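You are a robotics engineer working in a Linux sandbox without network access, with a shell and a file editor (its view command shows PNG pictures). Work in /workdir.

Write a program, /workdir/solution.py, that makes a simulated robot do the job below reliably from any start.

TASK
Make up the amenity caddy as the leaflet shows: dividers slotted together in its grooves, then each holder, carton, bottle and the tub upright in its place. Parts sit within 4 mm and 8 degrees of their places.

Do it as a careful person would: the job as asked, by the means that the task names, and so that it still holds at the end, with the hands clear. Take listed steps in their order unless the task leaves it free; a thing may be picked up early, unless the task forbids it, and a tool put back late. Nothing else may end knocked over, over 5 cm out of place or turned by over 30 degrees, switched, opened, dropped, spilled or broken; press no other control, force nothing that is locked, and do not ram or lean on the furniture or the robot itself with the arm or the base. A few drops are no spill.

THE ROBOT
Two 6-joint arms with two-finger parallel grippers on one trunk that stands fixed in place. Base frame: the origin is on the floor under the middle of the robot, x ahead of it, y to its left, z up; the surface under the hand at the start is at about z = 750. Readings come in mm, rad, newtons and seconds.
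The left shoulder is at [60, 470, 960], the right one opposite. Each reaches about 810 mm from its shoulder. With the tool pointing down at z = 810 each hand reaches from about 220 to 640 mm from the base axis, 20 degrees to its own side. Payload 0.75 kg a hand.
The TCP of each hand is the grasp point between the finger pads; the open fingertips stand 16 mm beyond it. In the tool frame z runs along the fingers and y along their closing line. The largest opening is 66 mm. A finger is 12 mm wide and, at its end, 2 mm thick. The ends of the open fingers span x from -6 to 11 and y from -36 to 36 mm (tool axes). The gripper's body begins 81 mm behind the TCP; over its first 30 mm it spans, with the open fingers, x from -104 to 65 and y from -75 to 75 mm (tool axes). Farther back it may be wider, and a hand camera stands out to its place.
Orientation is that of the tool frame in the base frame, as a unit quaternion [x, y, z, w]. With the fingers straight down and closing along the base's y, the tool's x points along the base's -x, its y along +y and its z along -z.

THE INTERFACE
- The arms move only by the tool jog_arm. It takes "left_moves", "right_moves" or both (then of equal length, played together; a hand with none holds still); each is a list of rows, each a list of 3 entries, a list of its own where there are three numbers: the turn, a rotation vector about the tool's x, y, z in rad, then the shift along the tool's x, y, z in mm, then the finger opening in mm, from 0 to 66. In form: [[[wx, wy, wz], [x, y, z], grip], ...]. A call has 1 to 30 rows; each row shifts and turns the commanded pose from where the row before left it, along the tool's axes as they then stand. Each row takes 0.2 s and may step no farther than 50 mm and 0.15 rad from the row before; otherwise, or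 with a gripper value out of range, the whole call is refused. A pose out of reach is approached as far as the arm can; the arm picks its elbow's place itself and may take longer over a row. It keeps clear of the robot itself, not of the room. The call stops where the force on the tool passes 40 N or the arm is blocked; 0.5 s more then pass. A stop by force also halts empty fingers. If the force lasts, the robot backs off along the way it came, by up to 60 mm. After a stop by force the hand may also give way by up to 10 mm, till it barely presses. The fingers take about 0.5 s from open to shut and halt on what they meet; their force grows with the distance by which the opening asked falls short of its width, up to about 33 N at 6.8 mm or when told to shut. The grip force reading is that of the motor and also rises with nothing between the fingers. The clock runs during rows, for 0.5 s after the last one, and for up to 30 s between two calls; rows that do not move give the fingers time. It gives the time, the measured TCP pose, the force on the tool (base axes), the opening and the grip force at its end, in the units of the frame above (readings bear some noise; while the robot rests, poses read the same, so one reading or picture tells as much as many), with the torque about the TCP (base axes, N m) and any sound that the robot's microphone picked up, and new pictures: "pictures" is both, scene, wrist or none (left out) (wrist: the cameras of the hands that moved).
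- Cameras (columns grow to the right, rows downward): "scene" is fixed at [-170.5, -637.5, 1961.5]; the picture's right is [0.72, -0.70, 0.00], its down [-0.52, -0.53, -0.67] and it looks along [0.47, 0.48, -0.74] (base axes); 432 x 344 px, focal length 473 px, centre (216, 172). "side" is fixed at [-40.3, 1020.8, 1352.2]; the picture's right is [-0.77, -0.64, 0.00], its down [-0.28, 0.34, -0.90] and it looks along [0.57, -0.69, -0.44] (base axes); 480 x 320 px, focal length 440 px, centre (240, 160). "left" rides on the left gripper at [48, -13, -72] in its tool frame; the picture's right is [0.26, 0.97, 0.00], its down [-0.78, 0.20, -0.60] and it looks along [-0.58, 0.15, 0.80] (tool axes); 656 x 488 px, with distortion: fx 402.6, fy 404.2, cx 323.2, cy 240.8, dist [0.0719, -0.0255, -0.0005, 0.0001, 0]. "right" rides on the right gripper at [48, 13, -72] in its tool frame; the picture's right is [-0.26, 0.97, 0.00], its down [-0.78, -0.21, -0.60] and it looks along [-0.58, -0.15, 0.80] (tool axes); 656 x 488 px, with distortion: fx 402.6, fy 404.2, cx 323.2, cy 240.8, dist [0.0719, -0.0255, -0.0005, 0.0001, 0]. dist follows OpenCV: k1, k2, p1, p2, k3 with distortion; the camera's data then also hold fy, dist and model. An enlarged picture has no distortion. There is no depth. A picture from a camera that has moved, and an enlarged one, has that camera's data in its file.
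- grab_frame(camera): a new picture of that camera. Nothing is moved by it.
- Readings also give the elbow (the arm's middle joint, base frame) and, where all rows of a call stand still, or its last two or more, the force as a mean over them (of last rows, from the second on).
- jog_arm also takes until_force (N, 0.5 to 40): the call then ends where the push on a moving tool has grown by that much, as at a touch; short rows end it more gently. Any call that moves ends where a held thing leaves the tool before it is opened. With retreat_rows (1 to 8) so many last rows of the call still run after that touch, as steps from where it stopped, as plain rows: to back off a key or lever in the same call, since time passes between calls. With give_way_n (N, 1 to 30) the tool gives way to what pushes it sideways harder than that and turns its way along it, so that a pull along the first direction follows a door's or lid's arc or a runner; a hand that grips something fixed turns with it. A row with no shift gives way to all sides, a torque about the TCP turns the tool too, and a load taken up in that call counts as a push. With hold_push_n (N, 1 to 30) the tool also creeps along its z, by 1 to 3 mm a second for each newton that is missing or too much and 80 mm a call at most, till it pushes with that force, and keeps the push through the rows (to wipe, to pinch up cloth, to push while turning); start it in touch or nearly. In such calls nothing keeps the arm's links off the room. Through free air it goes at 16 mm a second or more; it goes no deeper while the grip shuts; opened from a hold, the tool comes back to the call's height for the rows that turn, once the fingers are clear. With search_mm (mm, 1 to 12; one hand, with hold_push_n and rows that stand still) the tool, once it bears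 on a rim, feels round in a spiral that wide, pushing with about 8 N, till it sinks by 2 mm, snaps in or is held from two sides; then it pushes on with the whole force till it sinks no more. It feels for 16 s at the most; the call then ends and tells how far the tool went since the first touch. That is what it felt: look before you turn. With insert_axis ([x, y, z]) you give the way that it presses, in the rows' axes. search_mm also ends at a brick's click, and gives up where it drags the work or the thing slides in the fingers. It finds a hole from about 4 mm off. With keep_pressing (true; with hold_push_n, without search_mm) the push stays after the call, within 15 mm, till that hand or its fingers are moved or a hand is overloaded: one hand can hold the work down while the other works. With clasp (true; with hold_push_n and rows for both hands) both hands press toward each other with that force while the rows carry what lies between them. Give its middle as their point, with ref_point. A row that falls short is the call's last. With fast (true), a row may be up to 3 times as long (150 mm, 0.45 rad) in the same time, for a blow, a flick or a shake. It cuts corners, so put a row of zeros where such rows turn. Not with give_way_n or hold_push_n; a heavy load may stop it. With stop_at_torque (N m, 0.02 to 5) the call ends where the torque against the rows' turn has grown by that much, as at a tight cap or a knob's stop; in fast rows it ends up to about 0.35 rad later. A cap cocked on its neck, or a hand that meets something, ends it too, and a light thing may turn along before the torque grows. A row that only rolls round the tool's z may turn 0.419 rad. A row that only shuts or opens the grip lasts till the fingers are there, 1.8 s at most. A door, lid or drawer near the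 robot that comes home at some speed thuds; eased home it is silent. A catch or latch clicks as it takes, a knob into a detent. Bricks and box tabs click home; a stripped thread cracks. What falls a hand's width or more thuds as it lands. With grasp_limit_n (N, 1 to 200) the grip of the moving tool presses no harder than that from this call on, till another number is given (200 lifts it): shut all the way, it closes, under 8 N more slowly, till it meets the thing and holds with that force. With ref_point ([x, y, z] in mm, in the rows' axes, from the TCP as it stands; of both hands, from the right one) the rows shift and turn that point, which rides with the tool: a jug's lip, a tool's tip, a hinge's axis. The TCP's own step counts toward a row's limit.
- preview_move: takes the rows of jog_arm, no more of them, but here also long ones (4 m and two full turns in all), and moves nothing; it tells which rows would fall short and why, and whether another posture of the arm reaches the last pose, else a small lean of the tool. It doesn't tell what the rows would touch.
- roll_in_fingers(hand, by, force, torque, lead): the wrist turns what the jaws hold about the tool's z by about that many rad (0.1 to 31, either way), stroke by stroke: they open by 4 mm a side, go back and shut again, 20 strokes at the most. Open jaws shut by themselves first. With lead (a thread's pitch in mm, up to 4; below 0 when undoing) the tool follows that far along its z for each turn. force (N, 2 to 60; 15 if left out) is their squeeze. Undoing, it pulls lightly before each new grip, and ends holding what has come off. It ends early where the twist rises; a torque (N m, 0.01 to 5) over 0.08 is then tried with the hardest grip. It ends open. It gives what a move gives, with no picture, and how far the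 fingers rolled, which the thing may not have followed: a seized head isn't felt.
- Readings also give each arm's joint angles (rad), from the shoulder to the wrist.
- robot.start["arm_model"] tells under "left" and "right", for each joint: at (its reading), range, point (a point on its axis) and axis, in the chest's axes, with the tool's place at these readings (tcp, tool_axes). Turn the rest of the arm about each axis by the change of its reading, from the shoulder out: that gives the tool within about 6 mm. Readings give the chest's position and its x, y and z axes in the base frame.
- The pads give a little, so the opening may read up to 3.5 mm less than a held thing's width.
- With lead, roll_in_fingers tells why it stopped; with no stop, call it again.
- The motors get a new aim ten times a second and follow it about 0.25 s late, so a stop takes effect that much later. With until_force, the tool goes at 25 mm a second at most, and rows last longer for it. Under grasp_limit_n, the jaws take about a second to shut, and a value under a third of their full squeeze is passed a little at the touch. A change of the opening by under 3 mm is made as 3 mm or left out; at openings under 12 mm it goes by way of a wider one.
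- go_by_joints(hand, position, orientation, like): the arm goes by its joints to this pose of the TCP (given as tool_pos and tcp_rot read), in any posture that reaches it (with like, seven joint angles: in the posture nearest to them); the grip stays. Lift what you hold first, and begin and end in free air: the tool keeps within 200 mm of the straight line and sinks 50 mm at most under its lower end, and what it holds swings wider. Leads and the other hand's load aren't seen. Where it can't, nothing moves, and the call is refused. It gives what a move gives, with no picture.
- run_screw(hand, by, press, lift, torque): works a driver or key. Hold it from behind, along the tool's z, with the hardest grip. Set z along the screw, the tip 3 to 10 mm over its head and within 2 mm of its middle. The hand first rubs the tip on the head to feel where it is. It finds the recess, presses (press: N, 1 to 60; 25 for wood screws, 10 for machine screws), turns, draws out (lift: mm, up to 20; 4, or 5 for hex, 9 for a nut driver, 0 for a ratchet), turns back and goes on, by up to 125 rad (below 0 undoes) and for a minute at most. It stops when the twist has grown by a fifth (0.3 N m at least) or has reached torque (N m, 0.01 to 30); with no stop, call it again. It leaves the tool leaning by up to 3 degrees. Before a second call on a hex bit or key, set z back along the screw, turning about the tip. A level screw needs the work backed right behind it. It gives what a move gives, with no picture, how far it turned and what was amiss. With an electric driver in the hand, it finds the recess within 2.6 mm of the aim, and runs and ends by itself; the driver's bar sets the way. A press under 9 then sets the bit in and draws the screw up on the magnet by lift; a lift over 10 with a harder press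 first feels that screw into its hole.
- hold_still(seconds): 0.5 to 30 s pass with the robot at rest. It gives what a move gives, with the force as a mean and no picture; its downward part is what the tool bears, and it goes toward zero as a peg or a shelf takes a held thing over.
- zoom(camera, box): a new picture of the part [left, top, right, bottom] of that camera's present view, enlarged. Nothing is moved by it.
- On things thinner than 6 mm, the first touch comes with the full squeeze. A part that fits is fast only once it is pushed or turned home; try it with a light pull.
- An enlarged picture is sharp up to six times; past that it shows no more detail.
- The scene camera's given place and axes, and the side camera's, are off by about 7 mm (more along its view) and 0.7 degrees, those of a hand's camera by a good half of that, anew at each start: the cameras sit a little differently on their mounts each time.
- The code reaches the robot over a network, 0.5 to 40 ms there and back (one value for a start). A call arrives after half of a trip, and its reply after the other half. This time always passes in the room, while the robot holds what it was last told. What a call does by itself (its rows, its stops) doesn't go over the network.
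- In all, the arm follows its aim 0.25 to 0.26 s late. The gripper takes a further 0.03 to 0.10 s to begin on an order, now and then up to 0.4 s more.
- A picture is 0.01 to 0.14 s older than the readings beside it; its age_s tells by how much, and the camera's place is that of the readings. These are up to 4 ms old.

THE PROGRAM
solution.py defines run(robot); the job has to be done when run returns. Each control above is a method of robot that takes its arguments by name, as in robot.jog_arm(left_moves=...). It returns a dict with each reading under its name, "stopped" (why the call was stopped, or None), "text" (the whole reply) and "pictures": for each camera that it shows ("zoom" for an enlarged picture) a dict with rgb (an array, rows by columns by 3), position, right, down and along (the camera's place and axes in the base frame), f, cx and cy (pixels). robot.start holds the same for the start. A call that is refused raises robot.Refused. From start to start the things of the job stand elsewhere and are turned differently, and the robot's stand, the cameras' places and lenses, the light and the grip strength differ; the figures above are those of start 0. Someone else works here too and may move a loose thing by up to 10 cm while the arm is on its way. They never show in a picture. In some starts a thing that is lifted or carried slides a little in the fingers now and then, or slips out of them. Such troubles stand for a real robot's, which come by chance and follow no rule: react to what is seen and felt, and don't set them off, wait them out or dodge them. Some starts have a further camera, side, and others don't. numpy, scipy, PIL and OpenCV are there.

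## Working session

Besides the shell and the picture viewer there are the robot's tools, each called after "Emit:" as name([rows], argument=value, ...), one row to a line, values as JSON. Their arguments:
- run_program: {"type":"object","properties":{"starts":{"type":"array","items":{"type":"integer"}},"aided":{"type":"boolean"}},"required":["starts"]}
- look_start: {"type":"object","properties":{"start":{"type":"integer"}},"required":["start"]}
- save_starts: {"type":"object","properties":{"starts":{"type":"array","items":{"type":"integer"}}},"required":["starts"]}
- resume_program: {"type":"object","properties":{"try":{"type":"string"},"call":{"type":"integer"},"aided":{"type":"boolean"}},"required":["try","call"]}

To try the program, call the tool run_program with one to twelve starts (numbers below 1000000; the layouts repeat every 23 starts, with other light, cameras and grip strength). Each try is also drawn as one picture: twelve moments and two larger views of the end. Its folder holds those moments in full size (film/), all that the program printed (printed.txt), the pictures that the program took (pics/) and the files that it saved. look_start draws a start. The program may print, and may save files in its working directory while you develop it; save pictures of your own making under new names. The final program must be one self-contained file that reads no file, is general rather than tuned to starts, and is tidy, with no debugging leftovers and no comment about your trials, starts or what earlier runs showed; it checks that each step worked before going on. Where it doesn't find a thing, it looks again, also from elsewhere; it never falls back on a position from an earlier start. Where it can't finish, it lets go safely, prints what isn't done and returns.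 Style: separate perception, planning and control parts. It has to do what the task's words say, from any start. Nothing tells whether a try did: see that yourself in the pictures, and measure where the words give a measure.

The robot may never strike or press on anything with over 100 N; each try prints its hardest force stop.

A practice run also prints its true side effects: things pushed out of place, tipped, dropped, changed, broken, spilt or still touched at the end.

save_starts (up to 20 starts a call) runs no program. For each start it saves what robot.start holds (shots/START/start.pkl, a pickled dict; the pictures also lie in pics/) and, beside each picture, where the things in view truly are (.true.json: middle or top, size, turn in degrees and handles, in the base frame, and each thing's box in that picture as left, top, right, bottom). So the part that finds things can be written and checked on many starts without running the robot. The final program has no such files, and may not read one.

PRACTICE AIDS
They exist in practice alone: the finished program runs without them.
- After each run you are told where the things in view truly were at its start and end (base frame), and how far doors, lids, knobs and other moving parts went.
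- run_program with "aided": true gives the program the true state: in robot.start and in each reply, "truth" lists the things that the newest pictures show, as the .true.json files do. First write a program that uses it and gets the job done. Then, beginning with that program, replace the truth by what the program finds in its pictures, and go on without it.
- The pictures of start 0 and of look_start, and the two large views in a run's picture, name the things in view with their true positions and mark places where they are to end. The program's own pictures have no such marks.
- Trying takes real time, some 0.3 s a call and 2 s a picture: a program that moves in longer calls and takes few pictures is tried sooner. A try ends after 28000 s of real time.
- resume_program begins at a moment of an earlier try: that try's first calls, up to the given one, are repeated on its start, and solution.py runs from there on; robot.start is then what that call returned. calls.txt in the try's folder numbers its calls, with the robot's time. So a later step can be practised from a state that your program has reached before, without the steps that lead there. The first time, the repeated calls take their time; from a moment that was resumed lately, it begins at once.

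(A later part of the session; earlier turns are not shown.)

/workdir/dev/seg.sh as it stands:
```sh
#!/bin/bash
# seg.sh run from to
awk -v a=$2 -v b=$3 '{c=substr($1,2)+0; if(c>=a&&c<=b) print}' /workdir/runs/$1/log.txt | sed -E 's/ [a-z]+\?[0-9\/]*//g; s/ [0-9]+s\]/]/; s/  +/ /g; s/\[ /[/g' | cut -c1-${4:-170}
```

```bash
cd /workdir && dev/seg.sh 028_start170 484 560 190 | grep -v "^\[[0-9]*\] ## plan" | head -110
```

```text
[484] look r caddy+91/41 seho+87/20 shge+72/56 fitr+99/119 fiho+69/35 deki+86/28 condi+93/32
[484] rel shge caddy+seho+shge [1. 0.1 -0.4] tilt [-0.4 -0.3] yaw 0.00 sd [0.39, 0.43, 0.23] h -0.5..-0.3
[484] ## install lotion
[484] ## fetch lotion
[484] ## take_hold lotion
[485] mv r [550.6 -309.3 915.4] miss [-0.6 1.9 2.9] [0.6 -0.1 -0. ] F [-3.4 -1. -3. ] 
[486] look r lotio+87/55~6
[487] mv r [557.3 -307.4 874. ] miss [-1.8 1.8 -1.5] [0.5 0.5 -0.2] F [-0.9 0.2 2.9] 
[488] look r lotio+90/84
[489] mv r [557.3 -307.4 872. ] miss [-0.1 0.9 -0.8] [0.3 -0.2 -0.1] F [1.4 0.6 2.7] 
[490] mv r [557.3 -307.4 834. ] miss [-1.4 0.1 -0.5] [0.2 0.4 0.1] F [-1.9 -1. 3.5] C
[491] grip r 0 -> 29.4 19.6
[492] mv r [556.7 -306.5 858.2] miss [1. 0.2 0.1] [0.4 -0.1 -0.1] F [0.8 0.1 -6.5] 
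[492] ## approach
[493] mv l [188.9 108.7 953.6] miss [0.1 -1.4 6.1] [-1.1 -0.6 0.1] F [0.1 -2.4 1. ] 
[494] mv r [305.4 -37.5 965.4] miss [-0.4 0.5 -1. ] [-0.4 -0.1 -0.3] F [-5.1 -9.8 -2.8] 
[495] look l caddy+92/151~6 seho+93/40 lotio+98/35 fiho+71/41 tub+88/47 shca+97/54 soap+92/23 shamp+92/43 condi+87/40 shge+95/39
[496] look r caddy+92/23~4 seho+72/26 lotio+84/90 fitr+100/52 fiho+80/24 deki+92/31 shge+76/18
[496] rel lotio caddy+lotio+seho [-3.4 -1.3 119.1] tilt [0. 0.9] yaw 0.00 sd [0.31, 0.36, 0.57] h 118.9..119.4
[497] mv r [306.2 -36.9 891.4] miss [2.4 -0.8 -1.2] [0.1 -0.3 0.1] F [2.2 2.4 3.3] 
[498] look l caddy+93/151 seho+87/28 lotio+93/26~2 fiho+74/41 tub+89/28 shca+96/54 soap+93/23 shamp+90/43 condi+89/40 shge+93/39
[499] look r caddy+92/24 seho+70/55 lotio+75/90 fitr+99/56 lodi!11/16
[499] rel lotio caddy+lotio+seho [1.3 1.6 46.5] tilt [0.4 -0.1] yaw 0.00 sd [0.14, 0.2, 0.34] h 46.4..46.6
[499] ## enter
[500] mv r [306.6 -36.7 888.6] miss [1.6 1. 1. ] [0.2 -0.2 -0.1] F [-3.5 -5.3 0.1] 
[501] mv r [306.6 -36.7 888.6] miss [0.7 -0.8 2. ] [0. -0.2 0.3] F [5.6 9.2 -2.5] 
[502] stir r 1.2 miss [0.7 -1.2 0.3] F [5.8 11.2 -1.3]
[503] look l caddy+93/150 seho+91/24 lotio+90/17 fiho+74/41 tub+86/27 shca+95/54 soap+93/23 shamp+88/43 condi+87/39 shge+92/39
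[504] look r caddy+92/23 seho+56/58 lotio+79/68 fitr+99/60 lodi+70/27~8
[504] rel lotio caddy+lotio+seho [1.1 0.4 35.8] tilt [-0.1 -0.5] yaw 0.00 sd [0.21, 0.26, 0.28] h 35.7..36.0
[504] ## lower
[504] ## sink 0
[505] mv r [306.7 -37.2 872.2] miss [0.4 0.1 1.5] [0. 0. -0.2] F [-0.5 0.9 3.7] C
[506] mv r [306.7 -37.1 865.7] miss [0.1 0.3 1. ] [0.1 0. 0.2] F [1. 0.7 3.5] C
[507] mv r [306.7 -37.1 858.7] miss [0.3 -0.9 0.7] [0.1 -0.1 -0.1] F [-0.4 0.8 2.7] C
[508] mv r [306.7 -37.1 851.4] miss [0.4 0.2 0.9] [0.2 -0.1 -0.2] F [0.2 1.7 2.4] C
[509] mv r [306.7 -37. 844.3] miss [0.4 -0. 1.4] [0.2 -0.1 -0.2] F [0.1 1.1 4. ] C
[510] mv r [306.7 -37. 841.3] miss [0.2 -0.4 3.4] [-0. -0.1 -0.2] F [-4.2 -8.6 4.3] C
[512] look l caddy+94/150 seho+84/24 fiho+71/41 tub+86/15 shca+95/54 soap+92/23 shamp+87/43 condi+86/39 shge+90/39
[513] look r sehoW70/36~4 lotio+71/45 fitr+99/83 shge+70/19
[513] rel lotio caddy+lotio+seho [1.8 -1.5 3.4] tilt [0.6 -1.2] yaw 0.00 sd [1.04, 1.02, 0.94] h 3.0..3.8
[514] stir r 1.6 miss [-1.3 0.6 4. ] F [2. 6.6 -1.1]
[515] mv r [309.3 -37.2 837.9] miss [-0.7 1.6 6.4] [0.4 -0.1 0. ] F [-10.8 -13.8 7.7] C
[517] look l caddy+93/150 seho+71/21 fiho+74/42 tub+85/19 shca+97/54 soap+92/23 shamp+87/43 condi+88/39 shge+89/39
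[518] look r seho+58/44 lotio+66/50~3 fitr+98/71 shge+78/18~4
[518] rel lotio caddy+lotio+seho [1.2 -1.7 3.1] tilt [-0.6 -2.4] yaw 0.00 sd [0.53, 0.47, 0.4] h 2.4..3.8
[519] stir r 1.9 miss [-0.5 -0.1 3.9] F [0.6 2.2 -2.8]
[520] mv r [309. -38. 838.4] miss [0.2 0.8 5.6] [0.5 -0.3 -0.1] F [-1.9 1.8 12.2] C
[522] look l caddy+93/150 seho+70/17 fiho+74/43 tub+78/18 shca+95/54 soap+91/23 shamp+88/43 condi+87/39 shge+87/39~3
[523] look r seho+59/45 lotio+70/54~4 fitr+97/63 shge+85/17
[523] rel lotio caddy+lotio+seho [2.1 -2.2 3.1] tilt [-1.5 -2.4] yaw 0.00 sd [0.45, 0.42, 0.32] h 2.4..3.9
[524] stir r 2.2 miss [-0.9 -0.3 3.4] F [2.1 3.3 -2.8]
[525] mv r [309. -38.4 838.1] miss [-0.6 0.1 5.5] [0.3 -0.2 -0.1] F [-7.4 -8.6 7. ] C
[527] look l caddy+94/150 seho+80/18 fiho+67/43 tub+73/17 shca+97/54 soap+92/23 shamp+87/43 condi+85/39 shge+91/39
[528] look r lotio+75/53~3 fitr+98/53 lodi+91/15~3 shge+84/15
[528] rel lotio caddy+lotio+seho [1.1 -1.9 2.9] tilt [-0.9 -1.4] yaw 0.00 sd [0.56, 0.53, 0.32] h 2.5..3.4
[529] stir r 2.5 miss [-0.8 0. 3.6] F [3.2 5.2 -2.5]
[530] mv r [308.9 -38.5 837.9] miss [-0.4 1.1 5.5] [0.5 -0.2 0.1] F [-2.6 -2.2 11.1] C
[532] look l caddy+93/150 fiho+71/42 tub+73/16 shca+96/54 soap+91/23 shamp+87/43 condi+83/39 shge+90/39
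[533] look r lotio+75/60~4 fitr+99/47 shge+90/14
[533] rel lotio caddy+lotio [0.8 -2.4 2.5] tilt [-1.9 -2.2] yaw 0.00 sd [0.62, 0.63, 0.39] h 1.7..3.3
[534] stir r 2.8 miss [-0.2 -0.5 3.6] F [3.5 8.2 -3.1]
[534] #FAILED sink
[534] #FAILED lower
[535] mv r [307.9 -39.7 893. ] miss [0.8 -0.9 -0.7] [-0.3 -0. 0.2] F [0.2 -0.2 -6.6] 
[535] ## approach
[536] mv l [430.4 104.3 951.1] miss [0. -0.5 2.1] [-0.8 0.1 -0.1] F [-5.9 3.9 -3. ] 
[537] mv r [309.4 -40.6 964. ] miss [0.4 0.7 -1. ] [-0.1 -0.3 -0.3] F [-2.3 -4. -1.3] 
[538] look l caddy+80/129~8 seho+92/56~4 lotio+89/39~7 totr+100/45 fiho+89/60 tub+77/51 deki+92/22 shca+89/18 soap+93/20 shamp+85/22 condi+91/28 shge+88/40~4
[539] look r lotio+84/93~4 fitr+100/19 deki+91/41~3 condi+87/17
[539] rel lotio caddy+lotio+seho [-1. 3.4 122. ] tilt [-0.9 -1.8] yaw 0.00 sd [0.8, 1.02, 1.18] h 121.5..122.6
[540] mv r [305. -41.3 888.3] miss [0.7 -1. 2.6] [0.2 -0. -0.3] F [1.1 0.7 3.4] 
[541] look l caddy+92/177 seho+92/45 lotio+98/31 totr+100/44 fiho+90/58 tub+74/31 deki+93/23 shca+91/19 shamp+93/21~2 condi+94/27 shge+87/40
[542] look r caddy+97/24 seho+61/44~2 lotio+78/89 fitr+88/16
[542] rel lotio caddy+lotio+seho [2.4 -1.4 48.4] tilt [-0.4 -0.2] yaw 0.00 sd [0.21, 0.53, 0.4] h 48.2..48.5
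[542] ## enter
[543] mv r [305.9 -39.8 887.3] miss [0.4 -0.5 0. ] [-0.1 -0.2 0.1] F [-3.2 -4.9 1.5] 
[544] stir r 1.2 miss [0.1 -1.3 -1. ] F [5.7 8.4 -3.5]
[545] look l caddy+93/176 seho+93/43 lotio+97/20 totr+100/46 fiho+88/59 tub+66/29 deki+93/23 shca+90/19 shamp+86/21 condi+91/27 shge+90/40
[546] look r caddy+66/27 lotio+76/89 fitr+74/39
[546] rel lotio caddy+lotio+seho [1.4 0.7 35.1] tilt [0.1 0.2] yaw 0.00 sd [0.29, 0.48, 0.29] h 35.0..35.1
[546] ## lower
[546] ## sink 0
[547] mv r [305.6 -39.6 870. ] miss [-0.1 0.3 -1. ] [0. -0.1 -0.2] F [-4.8 -6.9 2.1] C
[548] mv r [305.5 -39.4 860.9] miss [1.1 -0.4 -0.1] [0.1 0.2 -0.3] F [0.5 2.8 3.9] C
[549] mv r [305.5 -39.3 852.9] miss [0.3 -0.7 0.5] [-0. -0.1 0.1] F [1.2 1. 3.4] C
[550] mv r [305.5 -39.2 845.4] miss [0.6 -0.2 -0.2] [-0. -0.1 0.1] F [1.1 1. 3.6] C
[551] mv r [305.5 -39.1 839.9] miss [0.8 0.8 3.8] [0.5 -0.4 0.1] F [0. 1.2 7. ] C
[553] look l caddy+92/177 seho+89/39 totr+100/46 fiho+88/59 tub+62/22 deki+93/23 shca+89/19 shamp+86/21 condi+88/27 shge+86/38
[554] look r lotio+81/58 fitr+100/22 shca+62/20 shge+81/22
[554] rel lotio caddy+lotio+seho [-0.2 1.7 0.4] tilt [-0.3 -0.7] yaw 0.00 sd [0.46, 0.63, 0.44] h 0.2..0.6
[554] ## release
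[555] grip r 41.84590597060742 -> 42.1 0.1
[556] mv r [307.3 -38.7 905.5] miss [-0.3 -1.5 1.2] [0. 0.1 -0.3] F [0.3 0.5 -5.1] 
[557] look l caddy+92/176 seho+91/44 lotio+93/31 totr+100/46 fiho+90/61 tub+73/33 deki+93/23 shca+93/18 shamp+85/21 condi+93/27 shge+83/40
[558] look r caddy+96/36 lotio+83/46 fitr+86/106 fiho!31/16 deki+95/16 condi+91/19 shge+72/49
[558] rel lotio caddy+lotio+seho [0.2 1.5 0.3] tilt [0.1 -1.1] yaw 0.00 sd [0.55, 0.6, 0.24] h 0.0..0.6
[558] ## missing_from_caddy ['long divider', 'first short divider', 'second short divider', 'first holder', 'second holder', 'tub', 'soap', 'shower cap', 'dental kit', 'shampoo', 'conditione
[558] ## inspect [286. 0.5] 330 ['left']
[559] mv r [330. -330. 980.] miss [-0.6 2.9 2.1] [1.2 -0.5 0.3] F [2.6 2.4 0. ] 
[560] mv l [170.1 57.3 987.1] miss [0. 0.6 3.7] [-0.6 -0.6 0. ] F [1. -1.3 0. ] 
```

```bash
cd /workdir && awk -F'[][ ]' '$2>=439 && $2<=482' runs/028_start155/log.txt | cut -c1-170
```

```text
[439 605s] look r caddy? fiho? shamp+77/39 fitr+100/127~7
[439 605s]   rel shamp caddy+fiho+shamp [-0.9  1.3  0.1] tilt [0.1 0.2] yaw 0.00 sd [0.51, 0.59, 0.29] h 0.1..0.2
[439 605s] ## install conditioner
[439 605s] ## fetch conditioner
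[439 605s] ## take_hold conditioner
[440 609s]  mv r [ 573.3 -109.3  905. ] miss [-1.7  1.5  4.4] [ 0.3  0.  -0. ] F [3.2 2.8 0.2] 
[441 609s] look r condi?51/38
[442 611s]  mv r [ 598.2 -102.5  872.5] miss [-0.8 -0.6  3.4] [0.4 0.1 0. ] F [-8.9 -6.8  1.2] 
[443 611s] look r condi?40/64
[443 611s] #FAILED take_hold
[444 612s]  mv r [ 597.5 -103.1  925.9] miss [-1.   1.3  2.3] [ 0.4  0.2 -0.1] F [-0.1  0.7 -4.9] 
[444 612s] ## inspect [ 606.3 -100.5] 410
[445 618s]  mv l [330. 330. 980.] miss [0.6 0.6 2.7] [-0.6 -0.7 -0.1] F [ 3.1 -1.2  0.8] 
[446 621s]  mv r [ 391.5  -58.8 1018.9] miss [-2.7  1.9  1.9] [0.6 0.2 0.5] F [-1.3 -2.7 -1.9] 
[447 621s] look r totr+96/120~7 condi+89/64 shge? lotio+95/65
[447 621s] ## take_hold conditioner
[448 624s]  mv r [ 573.2 -109.3  905. ] miss [-1.4 -0.2  0.7] [0.1 0.4 0.1] F [-2.4 -0.8 -0.5] 
[449 624s] look r condi?50/45
[450 626s]  mv r [ 598.2 -102.5  872.5] miss [ 0.2 -0.3 -0.6] [-0.   0.2  0.2] F [-9.7 -7.3  1.6] 
[451 626s] look r condi!37/68
[451 626s] #FAILED take_hold
[452 628s]  mv r [ 598.4 -102.8  922. ] miss [-0.3  0.7 -0.1] [ 0.2  0.2 -0. ] F [ 0.1 -0.9 -5.4] 
[452 628s] ## inspect [ 606.3 -100.5] 410
[453 631s]  mv r [ 434.6 -134.7 1052.5] miss [-2.9  2.2  0.8] [0.6 0.  0.5] F [-3.9 -3.4 -4.2] 
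[454 631s] look r totr+97/81~3 condi+70/60 shge+93/59 lotio+91/61
[454 631s] ## take_hold conditioner
[455 634s]  mv r [ 573.4 -109.3  905. ] miss [-2.6  0.7  1.9] [-0.1 -0.1 -0.1] F [-0.4  0.5 -0.5] 
[456 634s] look r condi?49/41
[457 636s]  mv r [ 598.4 -102.5  872.5] miss [ 0.2 -1.1 -1.1] [ 0.2  0.2 -0.4] F [-9.1 -6.   1.5] 
[458 636s] look r condi?40/68
[458 636s] #FAILED take_hold
[459 637s]  mv r [ 598.6 -103.6  921.5] miss [-0.7  0.8 -1.1] [0.3 0.2 0.1] F [ 1.3  0.7 -4.9] 
[459 637s] ## inspect [ 606.5 -100.5] 410
[460 641s]  mv r [ 465.3 -204.  1052.5] miss [-3.5  3.4  1.4] [ 0.8 -0.7  0.6] F [6.9 4.3 2.9] 
[461 641s] look r fitr+100/40~7 condi+66/61 shge+92/59 lotio+91/58
[461 641s] ## take_hold conditioner
[462 644s]  mv r [ 573.3 -109.4  905. ] miss [-1.5  1.1  4.3] [ 0.3 -0.3 -0. ] F [2.2 2.1 0. ] 
[463 644s] look r condi?50/37
[464 646s]  mv r [ 598.3 -102.6  872.5] miss [-0.5 -0.4  1.2] [ 0.2 -0.1 -0. ] F [-8.6 -7.2  0.7] 
[465 646s] look r condi!40/67
[465 646s] #FAILED take_hold
[466 648s]  mv r [ 597.8 -103.   923.7] miss [-0.2  0.6 -2.3] [ 0.2  0.3 -0. ] F [ 0.2  0.3 -4.3] 
[466 648s] ## inspect [ 606.5 -100.6] 410
[467 650s]  mv r [ 391.7  -58.9 1018.9] miss [-2.3  1.2 -0.7] [0.1 0.  0.5] F [ 0.2  0.3 -2.4] 
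[468 650s] look r totr+97/117~5 condi+89/64 shge? lotio+96/65
[468 650s] ## take_hold conditioner
[469 654s]  mv r [ 573.3 -109.4  904.9] miss [-0.8  0.3  2.6] [-0.1 -0.1  0.1] F [-3.1 -1.6 -0.8] 
[470 654s] look r condi?50/41
[471 656s]  mv r [ 598.3 -102.6  872.5] miss [ 0.1  0.2 -1.1] [-0.1  0.1  0.1] F [-9.1 -6.   1.9] 
[472 656s] look r condi?40/68
[473 657s]  mv r [ 598.3 -102.6  870.5] miss [0.3 1.  0.2] [ 0.1 -0.1  0. ] F [10.9  9.3 -3.4] 
[474 659s]  mv r [ 598.3 -102.7  832.5] miss [-0.6 -0.9 -1.7] [-0.1  0.1  0.1] F [-0.3 -0.2  2.6] C
[475 660s]  grip r 0 -> 29.4 21.5
[476 662s]  mv r [ 597.1 -104.1  854.7] miss [0.5 1.  2.2] [ 0.2 -0.   0.1] F [ 4.1  2.2 -5.1] 
[476 662s] ## approach
[476 662s] ## plan
[477 666s]  mv l [294.  148.3 891.5] miss [1.2 0.6 1.5] [-0.3 -0.2  0.6] F [ 2.  -0.9  4. ] 
[478 671s]  mv r [327.2  50.2 961.6] miss [-0.7 -1.3 -7.1] [-0.7 -0.3  0.1] F [2.8 2.3 2.1] 
[479 671s] look l caddy+82/74~4 fiho+69/80 condi?48/47 totr+84/81 lodi? fishdi? seshdi? seho+86/72 tub+71/41 deki+97/56 shca+90/18 soap?100/8 shamp+85/57 shge+84/51 lotio
[480 671s] look r caddy? fiho? condi+86/85~3 fitr+93/129~16
[480 671s]   rel condi caddy+condi+fiho [ -0.2  -4.3 113. ] tilt [-0.3  2.2] yaw 0.00 sd [1.2, 1.7, 1.85] h 112.4..113.6
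[481 674s]  mv r [327.3  52.6 891.9] miss [1.9 1.8 3.3] [ 0.4 -0.4  0.1] F [1.1 1.6 3.2] 
[482 674s] look l caddy+83/87 fiho+71/72 condi+88/48~2 totr+91/26 lodi? fishdi? seshdi? seho+76/49 tub+79/32 deki+93/56 shca+86/19 soap?100/8 shamp+87/57 shge+86/54 lotio
```

```bash
cd /workdir && python3 dev/rep.py 028_start155 441r 441 443r 443 && sed -n 1,215p src/e_planning.py
```

```text
# ======================================================================================
# Planning: where parts belong, how to hold them, where to look from and which way to go
# ======================================================================================

BACK_ROW, FRONT_ROW, COLUMNS = 20.25, -29.75, (-73.75, 14.5, 88.25)


def in_caddy(x, y, yaw=0.0):
    return 'caddy', upright((x, y, CADDY_FLOOR), yaw)


def in_holder(name, bore):
    return name, upright((BORES[bore], 0, BORE_FLOOR))


# The leaflet's steps. Each names its parts, what they sit in and their poses there.
LEAFLET = [
    {'long divider': in_caddy(0, LONG_GROOVE)},
    {'first short divider': in_caddy(SHORT_GROOVES[0], 0, 90 * DEG),
     'second short divider': in_caddy(SHORT_GROOVES[1], 0, 90 * DEG)},
    {'first holder': in_caddy(COLUMNS[0], BACK_ROW), 'second holder': in_caddy(COLUMNS[1], BACK_ROW)},
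    {'tub': in_caddy(COLUMNS[2], BACK_ROW)},
    {'soap': in_caddy(COLUMNS[2], FRONT_ROW), 'shower cap': in_caddy(COLUMNS[1], FRONT_ROW),
     'dental kit': in_caddy(COLUMNS[0], FRONT_ROW)},
    {'shampoo': in_holder('first holder', 0), 'conditioner': in_holder('first holder', 1),
     'shower gel': in_holder('second holder', 0), 'lotion': in_holder('second holder', 1)},
]
PLACES = {name: place for step in LEAFLET for name, place in step.items()}

# shape: the fingertips' depths below its top and their offsets along it, the best first
PINCHES = {
    LONG_DIVIDER: ((16,), (0, 14, -14, 30, -50)),
    SHORT_DIVIDER: ((16, 12), (12, 18, 25, 32, -30, -37)),
    HOLDER: ((11.5,), (0, -10, 10)),
    TUB: ((24, 18, 12), (0,)),
    LARGE_CARTON: ((20, 15, 11), (0, -12, 12)),
    SMALL_CARTON: ((20, 15, 11), (0, -7, 7)),
    BOTTLE: ((32, 26), (0,)),
}
SQUEEZES = {LARGE_CARTON: 12, SMALL_CARTON: 12, TUB: 16, BOTTLE: 22}
RESTS = {hand: frame(tool_rotation(-20 * DEG * side), (330, 330 * side, 980)) for hand, side in SIDES.items()}
LEANS = np.array([0, 10, -10, 20, -20, 30, -30, 40, -40]) * DEG
GRIPPER_BALLS = np.array([(0, 0, -8, 40), (0, -40, -58, 34), (0, 40, -58, 34), (0, -48, -95, 38), (0, 48, -95, 38),
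                          (48, 0, -88, 34), (-70, 0, -116, 50), (0, 0, -150, 50), (0, 0, -200, 50)], float)

STAND_OFF, SHOVE = 7.0, 130.0

# margin is the clearance that the fingers need; below zero they may rest on what the thing lies on.
Grasp = namedtuple('Grasp', 'hand hold width depth opening margin', defaults=[1.5])
Setting = namedtuple('Setting', 'seat short opening')


def platform_gap(tool, opening):
    """How far a gripper is from the robot's own platform."""
    gripper = gripper_shape(round(opening))
    beyond = np.maximum(carry(tool, gripper.corners)[:, ::2] - (PLATFORM_EDGE, PLATFORM_TOP), 0)
    edge = np.array([PLATFORM_EDGE, tool[1, 3], PLATFORM_TOP]) + np.outer(np.linspace(-150, 150, 31), Y)
    return min(np.linalg.norm(beyond, axis=1).min(), gripper.distance(carry(inverse(tool), edge)).min())


def strain(hand, reading, opening=WIDEST, spare=1):
    """How awkward a pose is for an arm: 0 where it is easy, inf where it hasn't that much to spare for corrections."""
    span, joints = np.linalg.norm(stretch(hand, reading)), joints_for(hand, reading)
    forearm, wrist, roll = np.abs(joints[3:])
    gap = platform_gap(reading, opening) if reading[0, 3] < 400 else np.inf
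    if spare > min((span - 220) / 20, (600 - span) / 10, (1.19 - joints[1]) / 0.05, (0.8 + joints[1]) / 0.05,
                   (1.9 - forearm) / 0.2, (wrist - 0.2) / 0.1, (2.13 - wrist) / 0.08, (2.9 - roll) / 0.2,
                   (gap - 4) / 6):
        return np.inf
    return ((max(span - 520, 0) / 35) ** 2 + (max(32 - gap, 0) / 7) ** 2 + 2 * max(0.6 - wrist, 0)
            + max(roll - 1.8, 0) * (1 + 8 * max(wrist - 1.5, 0)))


def arm_balls(hand, tool):
    """Balls (x, y, z, radius) that cover an arm from its elbow on."""
    elbow, wrist, _ = arm_links(hand, joints_for(hand, tool))
    return np.r_[np.c_[carry(tool, GRIPPER_BALLS[:, :3]), GRIPPER_BALLS[:, 3]],
                 np.c_[np.linspace(elbow, wrist, 6), np.full(6, 45)]]


def gap_between(balls, others):
    return (np.linalg.norm(balls[:, None, :3] - others[:, :3], axis=2) - balls[:, 3:] - others[:, 3]).min()


@functools.lru_cache(None)
def outline(shape):
    return np.r_[edge_points(shape, 1000 * Z, 2.5)[0], shape.corners]


class Room:
    """The table and the bodies that a gripper has to keep clear of."""

    FAR = 30.0

    def __init__(self, bodies):
        self.bodies = bodies + [PLATFORM]
        self.points = np.concatenate([carry(body.pose, outline(body.shape)) for body in self.bodies])

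    def clearance(self, tool, opening):
        gripper = gripper_shape(round(opening))
        local, corners = carry(inverse(tool), self.points), carry(tool, gripper.corners)
        local = local[(np.abs(local - gripper.centre) < gripper.extent + self.FAR).all(1)]
        gaps = [gripper.distance(local).min(initial=self.FAR), corners[:, 2].min() - TABLE]
        for body in self.bodies:
            local = carry(inverse(body.pose), corners)
            if (np.abs(local - body.shape.centre) < body.shape.extent + self.FAR).all(1).any():
                gaps.append(body.shape.distance(local).min())
        return min(gaps)

    def gap_around(self, shape, pose):
        """How much room the foot of an upright thing has to its sides."""
        local = carry(inverse(pose), self.points[::3]) * (1, 1, 0) + shape.centre
        return shape.hull.distance(local).min()

    def height_along(self, start, end, width):
        """How high things stand within that width of a way."""
        way, points = (end - start)[:2], self.points[:, :2] - start[:2]
        share = np.clip(points @ way / (way @ way + 1e-6), 0, 1)
        near = np.linalg.norm(points - np.outer(share, way), axis=1) < width
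        return self.points[near & (self.points[:, 0] > PLATFORM_EDGE + 1), 2].max(initial=TABLE + 45)


def turns_of(shape):
    """The turns about its own upright axis that leave a thing as it was."""
    return [upright((0, 0, 0), yaw) for yaw in np.arange(0, 2 * np.pi - 0.01, shape.period or 15 * DEG)]


def pinch(tips, heading, lean):
    """The tool's pose with the middle of its fingertips at this point."""
    rotation = tool_rotation(heading, lean)
    return frame(rotation, tips - rotation @ FINGERTIP)


def holds_of(shape):
    """Ways to hold a thing from above: the tool's pose in its frame, the width, the depth and how poor a way it is."""
    depths, offsets = PINCHES[shape]
    length, width, height = shape.size
    sides = [(0.0, width)] + [(np.pi, width)] * (shape.period > np.pi)
    sides += [(np.pi / 2, length)] if width < length < WIDEST - 10 else []
    for (heading, across), depth, offset, lean in itertools.product(sides, depths, offsets, LEANS):
        tips = spin(Z * heading)[:, 0] * offset if across == length else X * offset
        poor = (lean / 0.45) ** 2 + 0.1 * (depths[0] - depth) + 0.04 * (abs(offset) - abs(offsets[0]))
        yield pinch(tips + Z * (height - depth), heading, lean), across, depth, poor


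def best_turn(belief, hand, room, poses, hold, width, rise, needed, wanted):
    """Of a thing's equal poses the one that suits a hold best: its cost, its index and the fingers' clearance."""
    tools = [pose @ hold for pose in poses]
    strains = [max(strain(hand, belief.as_read(hand, shifted(tool, Z * z))) for z in (0, rise)) for tool in tools]
    strains = [value + 0.05 * abs(joints_for(hand, tool)[5]) for value, tool in zip(strains, tools)]
    best = np.inf, 0, 0
    for index in np.argsort(strains):
        if strains[index] >= best[0]:
            break
        clearance = room.clearance(tools[index], width)
        if clearance >= needed:
            best = min(best, (strains[index] + 6 * (max(wanted - clearance, 0) / wanted) ** 2, index, clearance))
    return best


def plan_setting(belief, hand, name, hold, width, room, needed):
    """How to set a part into its place with this hold, and the cost of it.

    Where the fingers have no room to follow it all the way down, they let it slide the last bit.
    """
    parent, seat = PLACES[name]
    seats = [seat @ turn for turn in turns_of(THINGS[name][0])]
    for short in (0, 8, 16):
        poses = [shifted(belief.pose(parent) @ seat, Z * (short + 3)) for seat in seats]
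        cost, index, clearance = best_turn(belief, hand, room, poses, hold, width, 80 - short, needed, 9)
        if np.isfinite(cost):
            break
    cost += short * (2 if name in DIVIDERS else 0.5)
    return cost, Setting(seats[index], short, min(width + np.clip(clearance, 6, 12), WIDEST))


def plan_grasp(belief, name, needed):
    """The hand and the hold that serve best both to pick a part up, with the clearance needed, and to set it in."""
    shape, pose = THINGS[name][0], belief.pose(name)
    room, turns = Room(belief.bodies(but=[name])), np.array(turns_of(shape))
    around = Room(belief.bodies(but=[name]) + [belief.veil(hand) for hand in HANDS if belief.load(hand)])
    best, best_cost = None, np.inf
    for hold, width, depth, poor in sorted(holds_of(shape), key=lambda way: way[3]):
        for hand in itertools.filterfalse(belief.load, HANDS):
            if poor >= best_cost:
                return best
            cost, index, clearance = best_turn(belief, hand, around, pose @ turns, hold, width, 110, needed, 14)
            if poor + cost < best_cost:
                cost += plan_setting(belief, hand, name, hold, width, room, 2.5)[0]
            if poor + cost < best_cost:
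                opening = min(width + np.clip(clearance, 10, 24), WIDEST)
                best, best_cost = Grasp(hand, turns[index] @ hold, width, depth, opening), poor + cost
    return best


def side_holds_of(shape, pose):
    """Ways to hold a toppled thing by its upper side, clear of where another hand takes it: as in holds_of."""
    up = pose[2, :3] * (1, 1, 0)
    up = unit(up * (np.abs(up) == np.abs(up).max()) if shape.period else up)
    across = np.cross(Z, up)
    thickness, breadth = np.linalg.norm(shape.size * (up, across), axis=1)
    if breadth < WIDEST - 10:
        closing, width, offsets = across, breadth, np.array([0.25, 0.35]) * shape.size[2]
    else:
        closing, width, offsets = Z, shape.size[2], np.array([0.25, -0.25, 0.37, -0.37]) * breadth
    if width > WIDEST - 10:
        return
    lying = frame(np.c_[np.cross(closing, up), closing, up], shape.centre)
    depth = min(thickness + 0.5, 21) if shape.period else thickness / 2 + 5.5
    for offset, heading, lean in itertools.product(offsets, (0, np.pi), LEANS[:3 if depth < 8 else 7]):
        yield lying @ pinch(X * offset + Z * (thickness / 2 - depth), heading, lean), width, depth, (lean / 0.3) ** 2
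```

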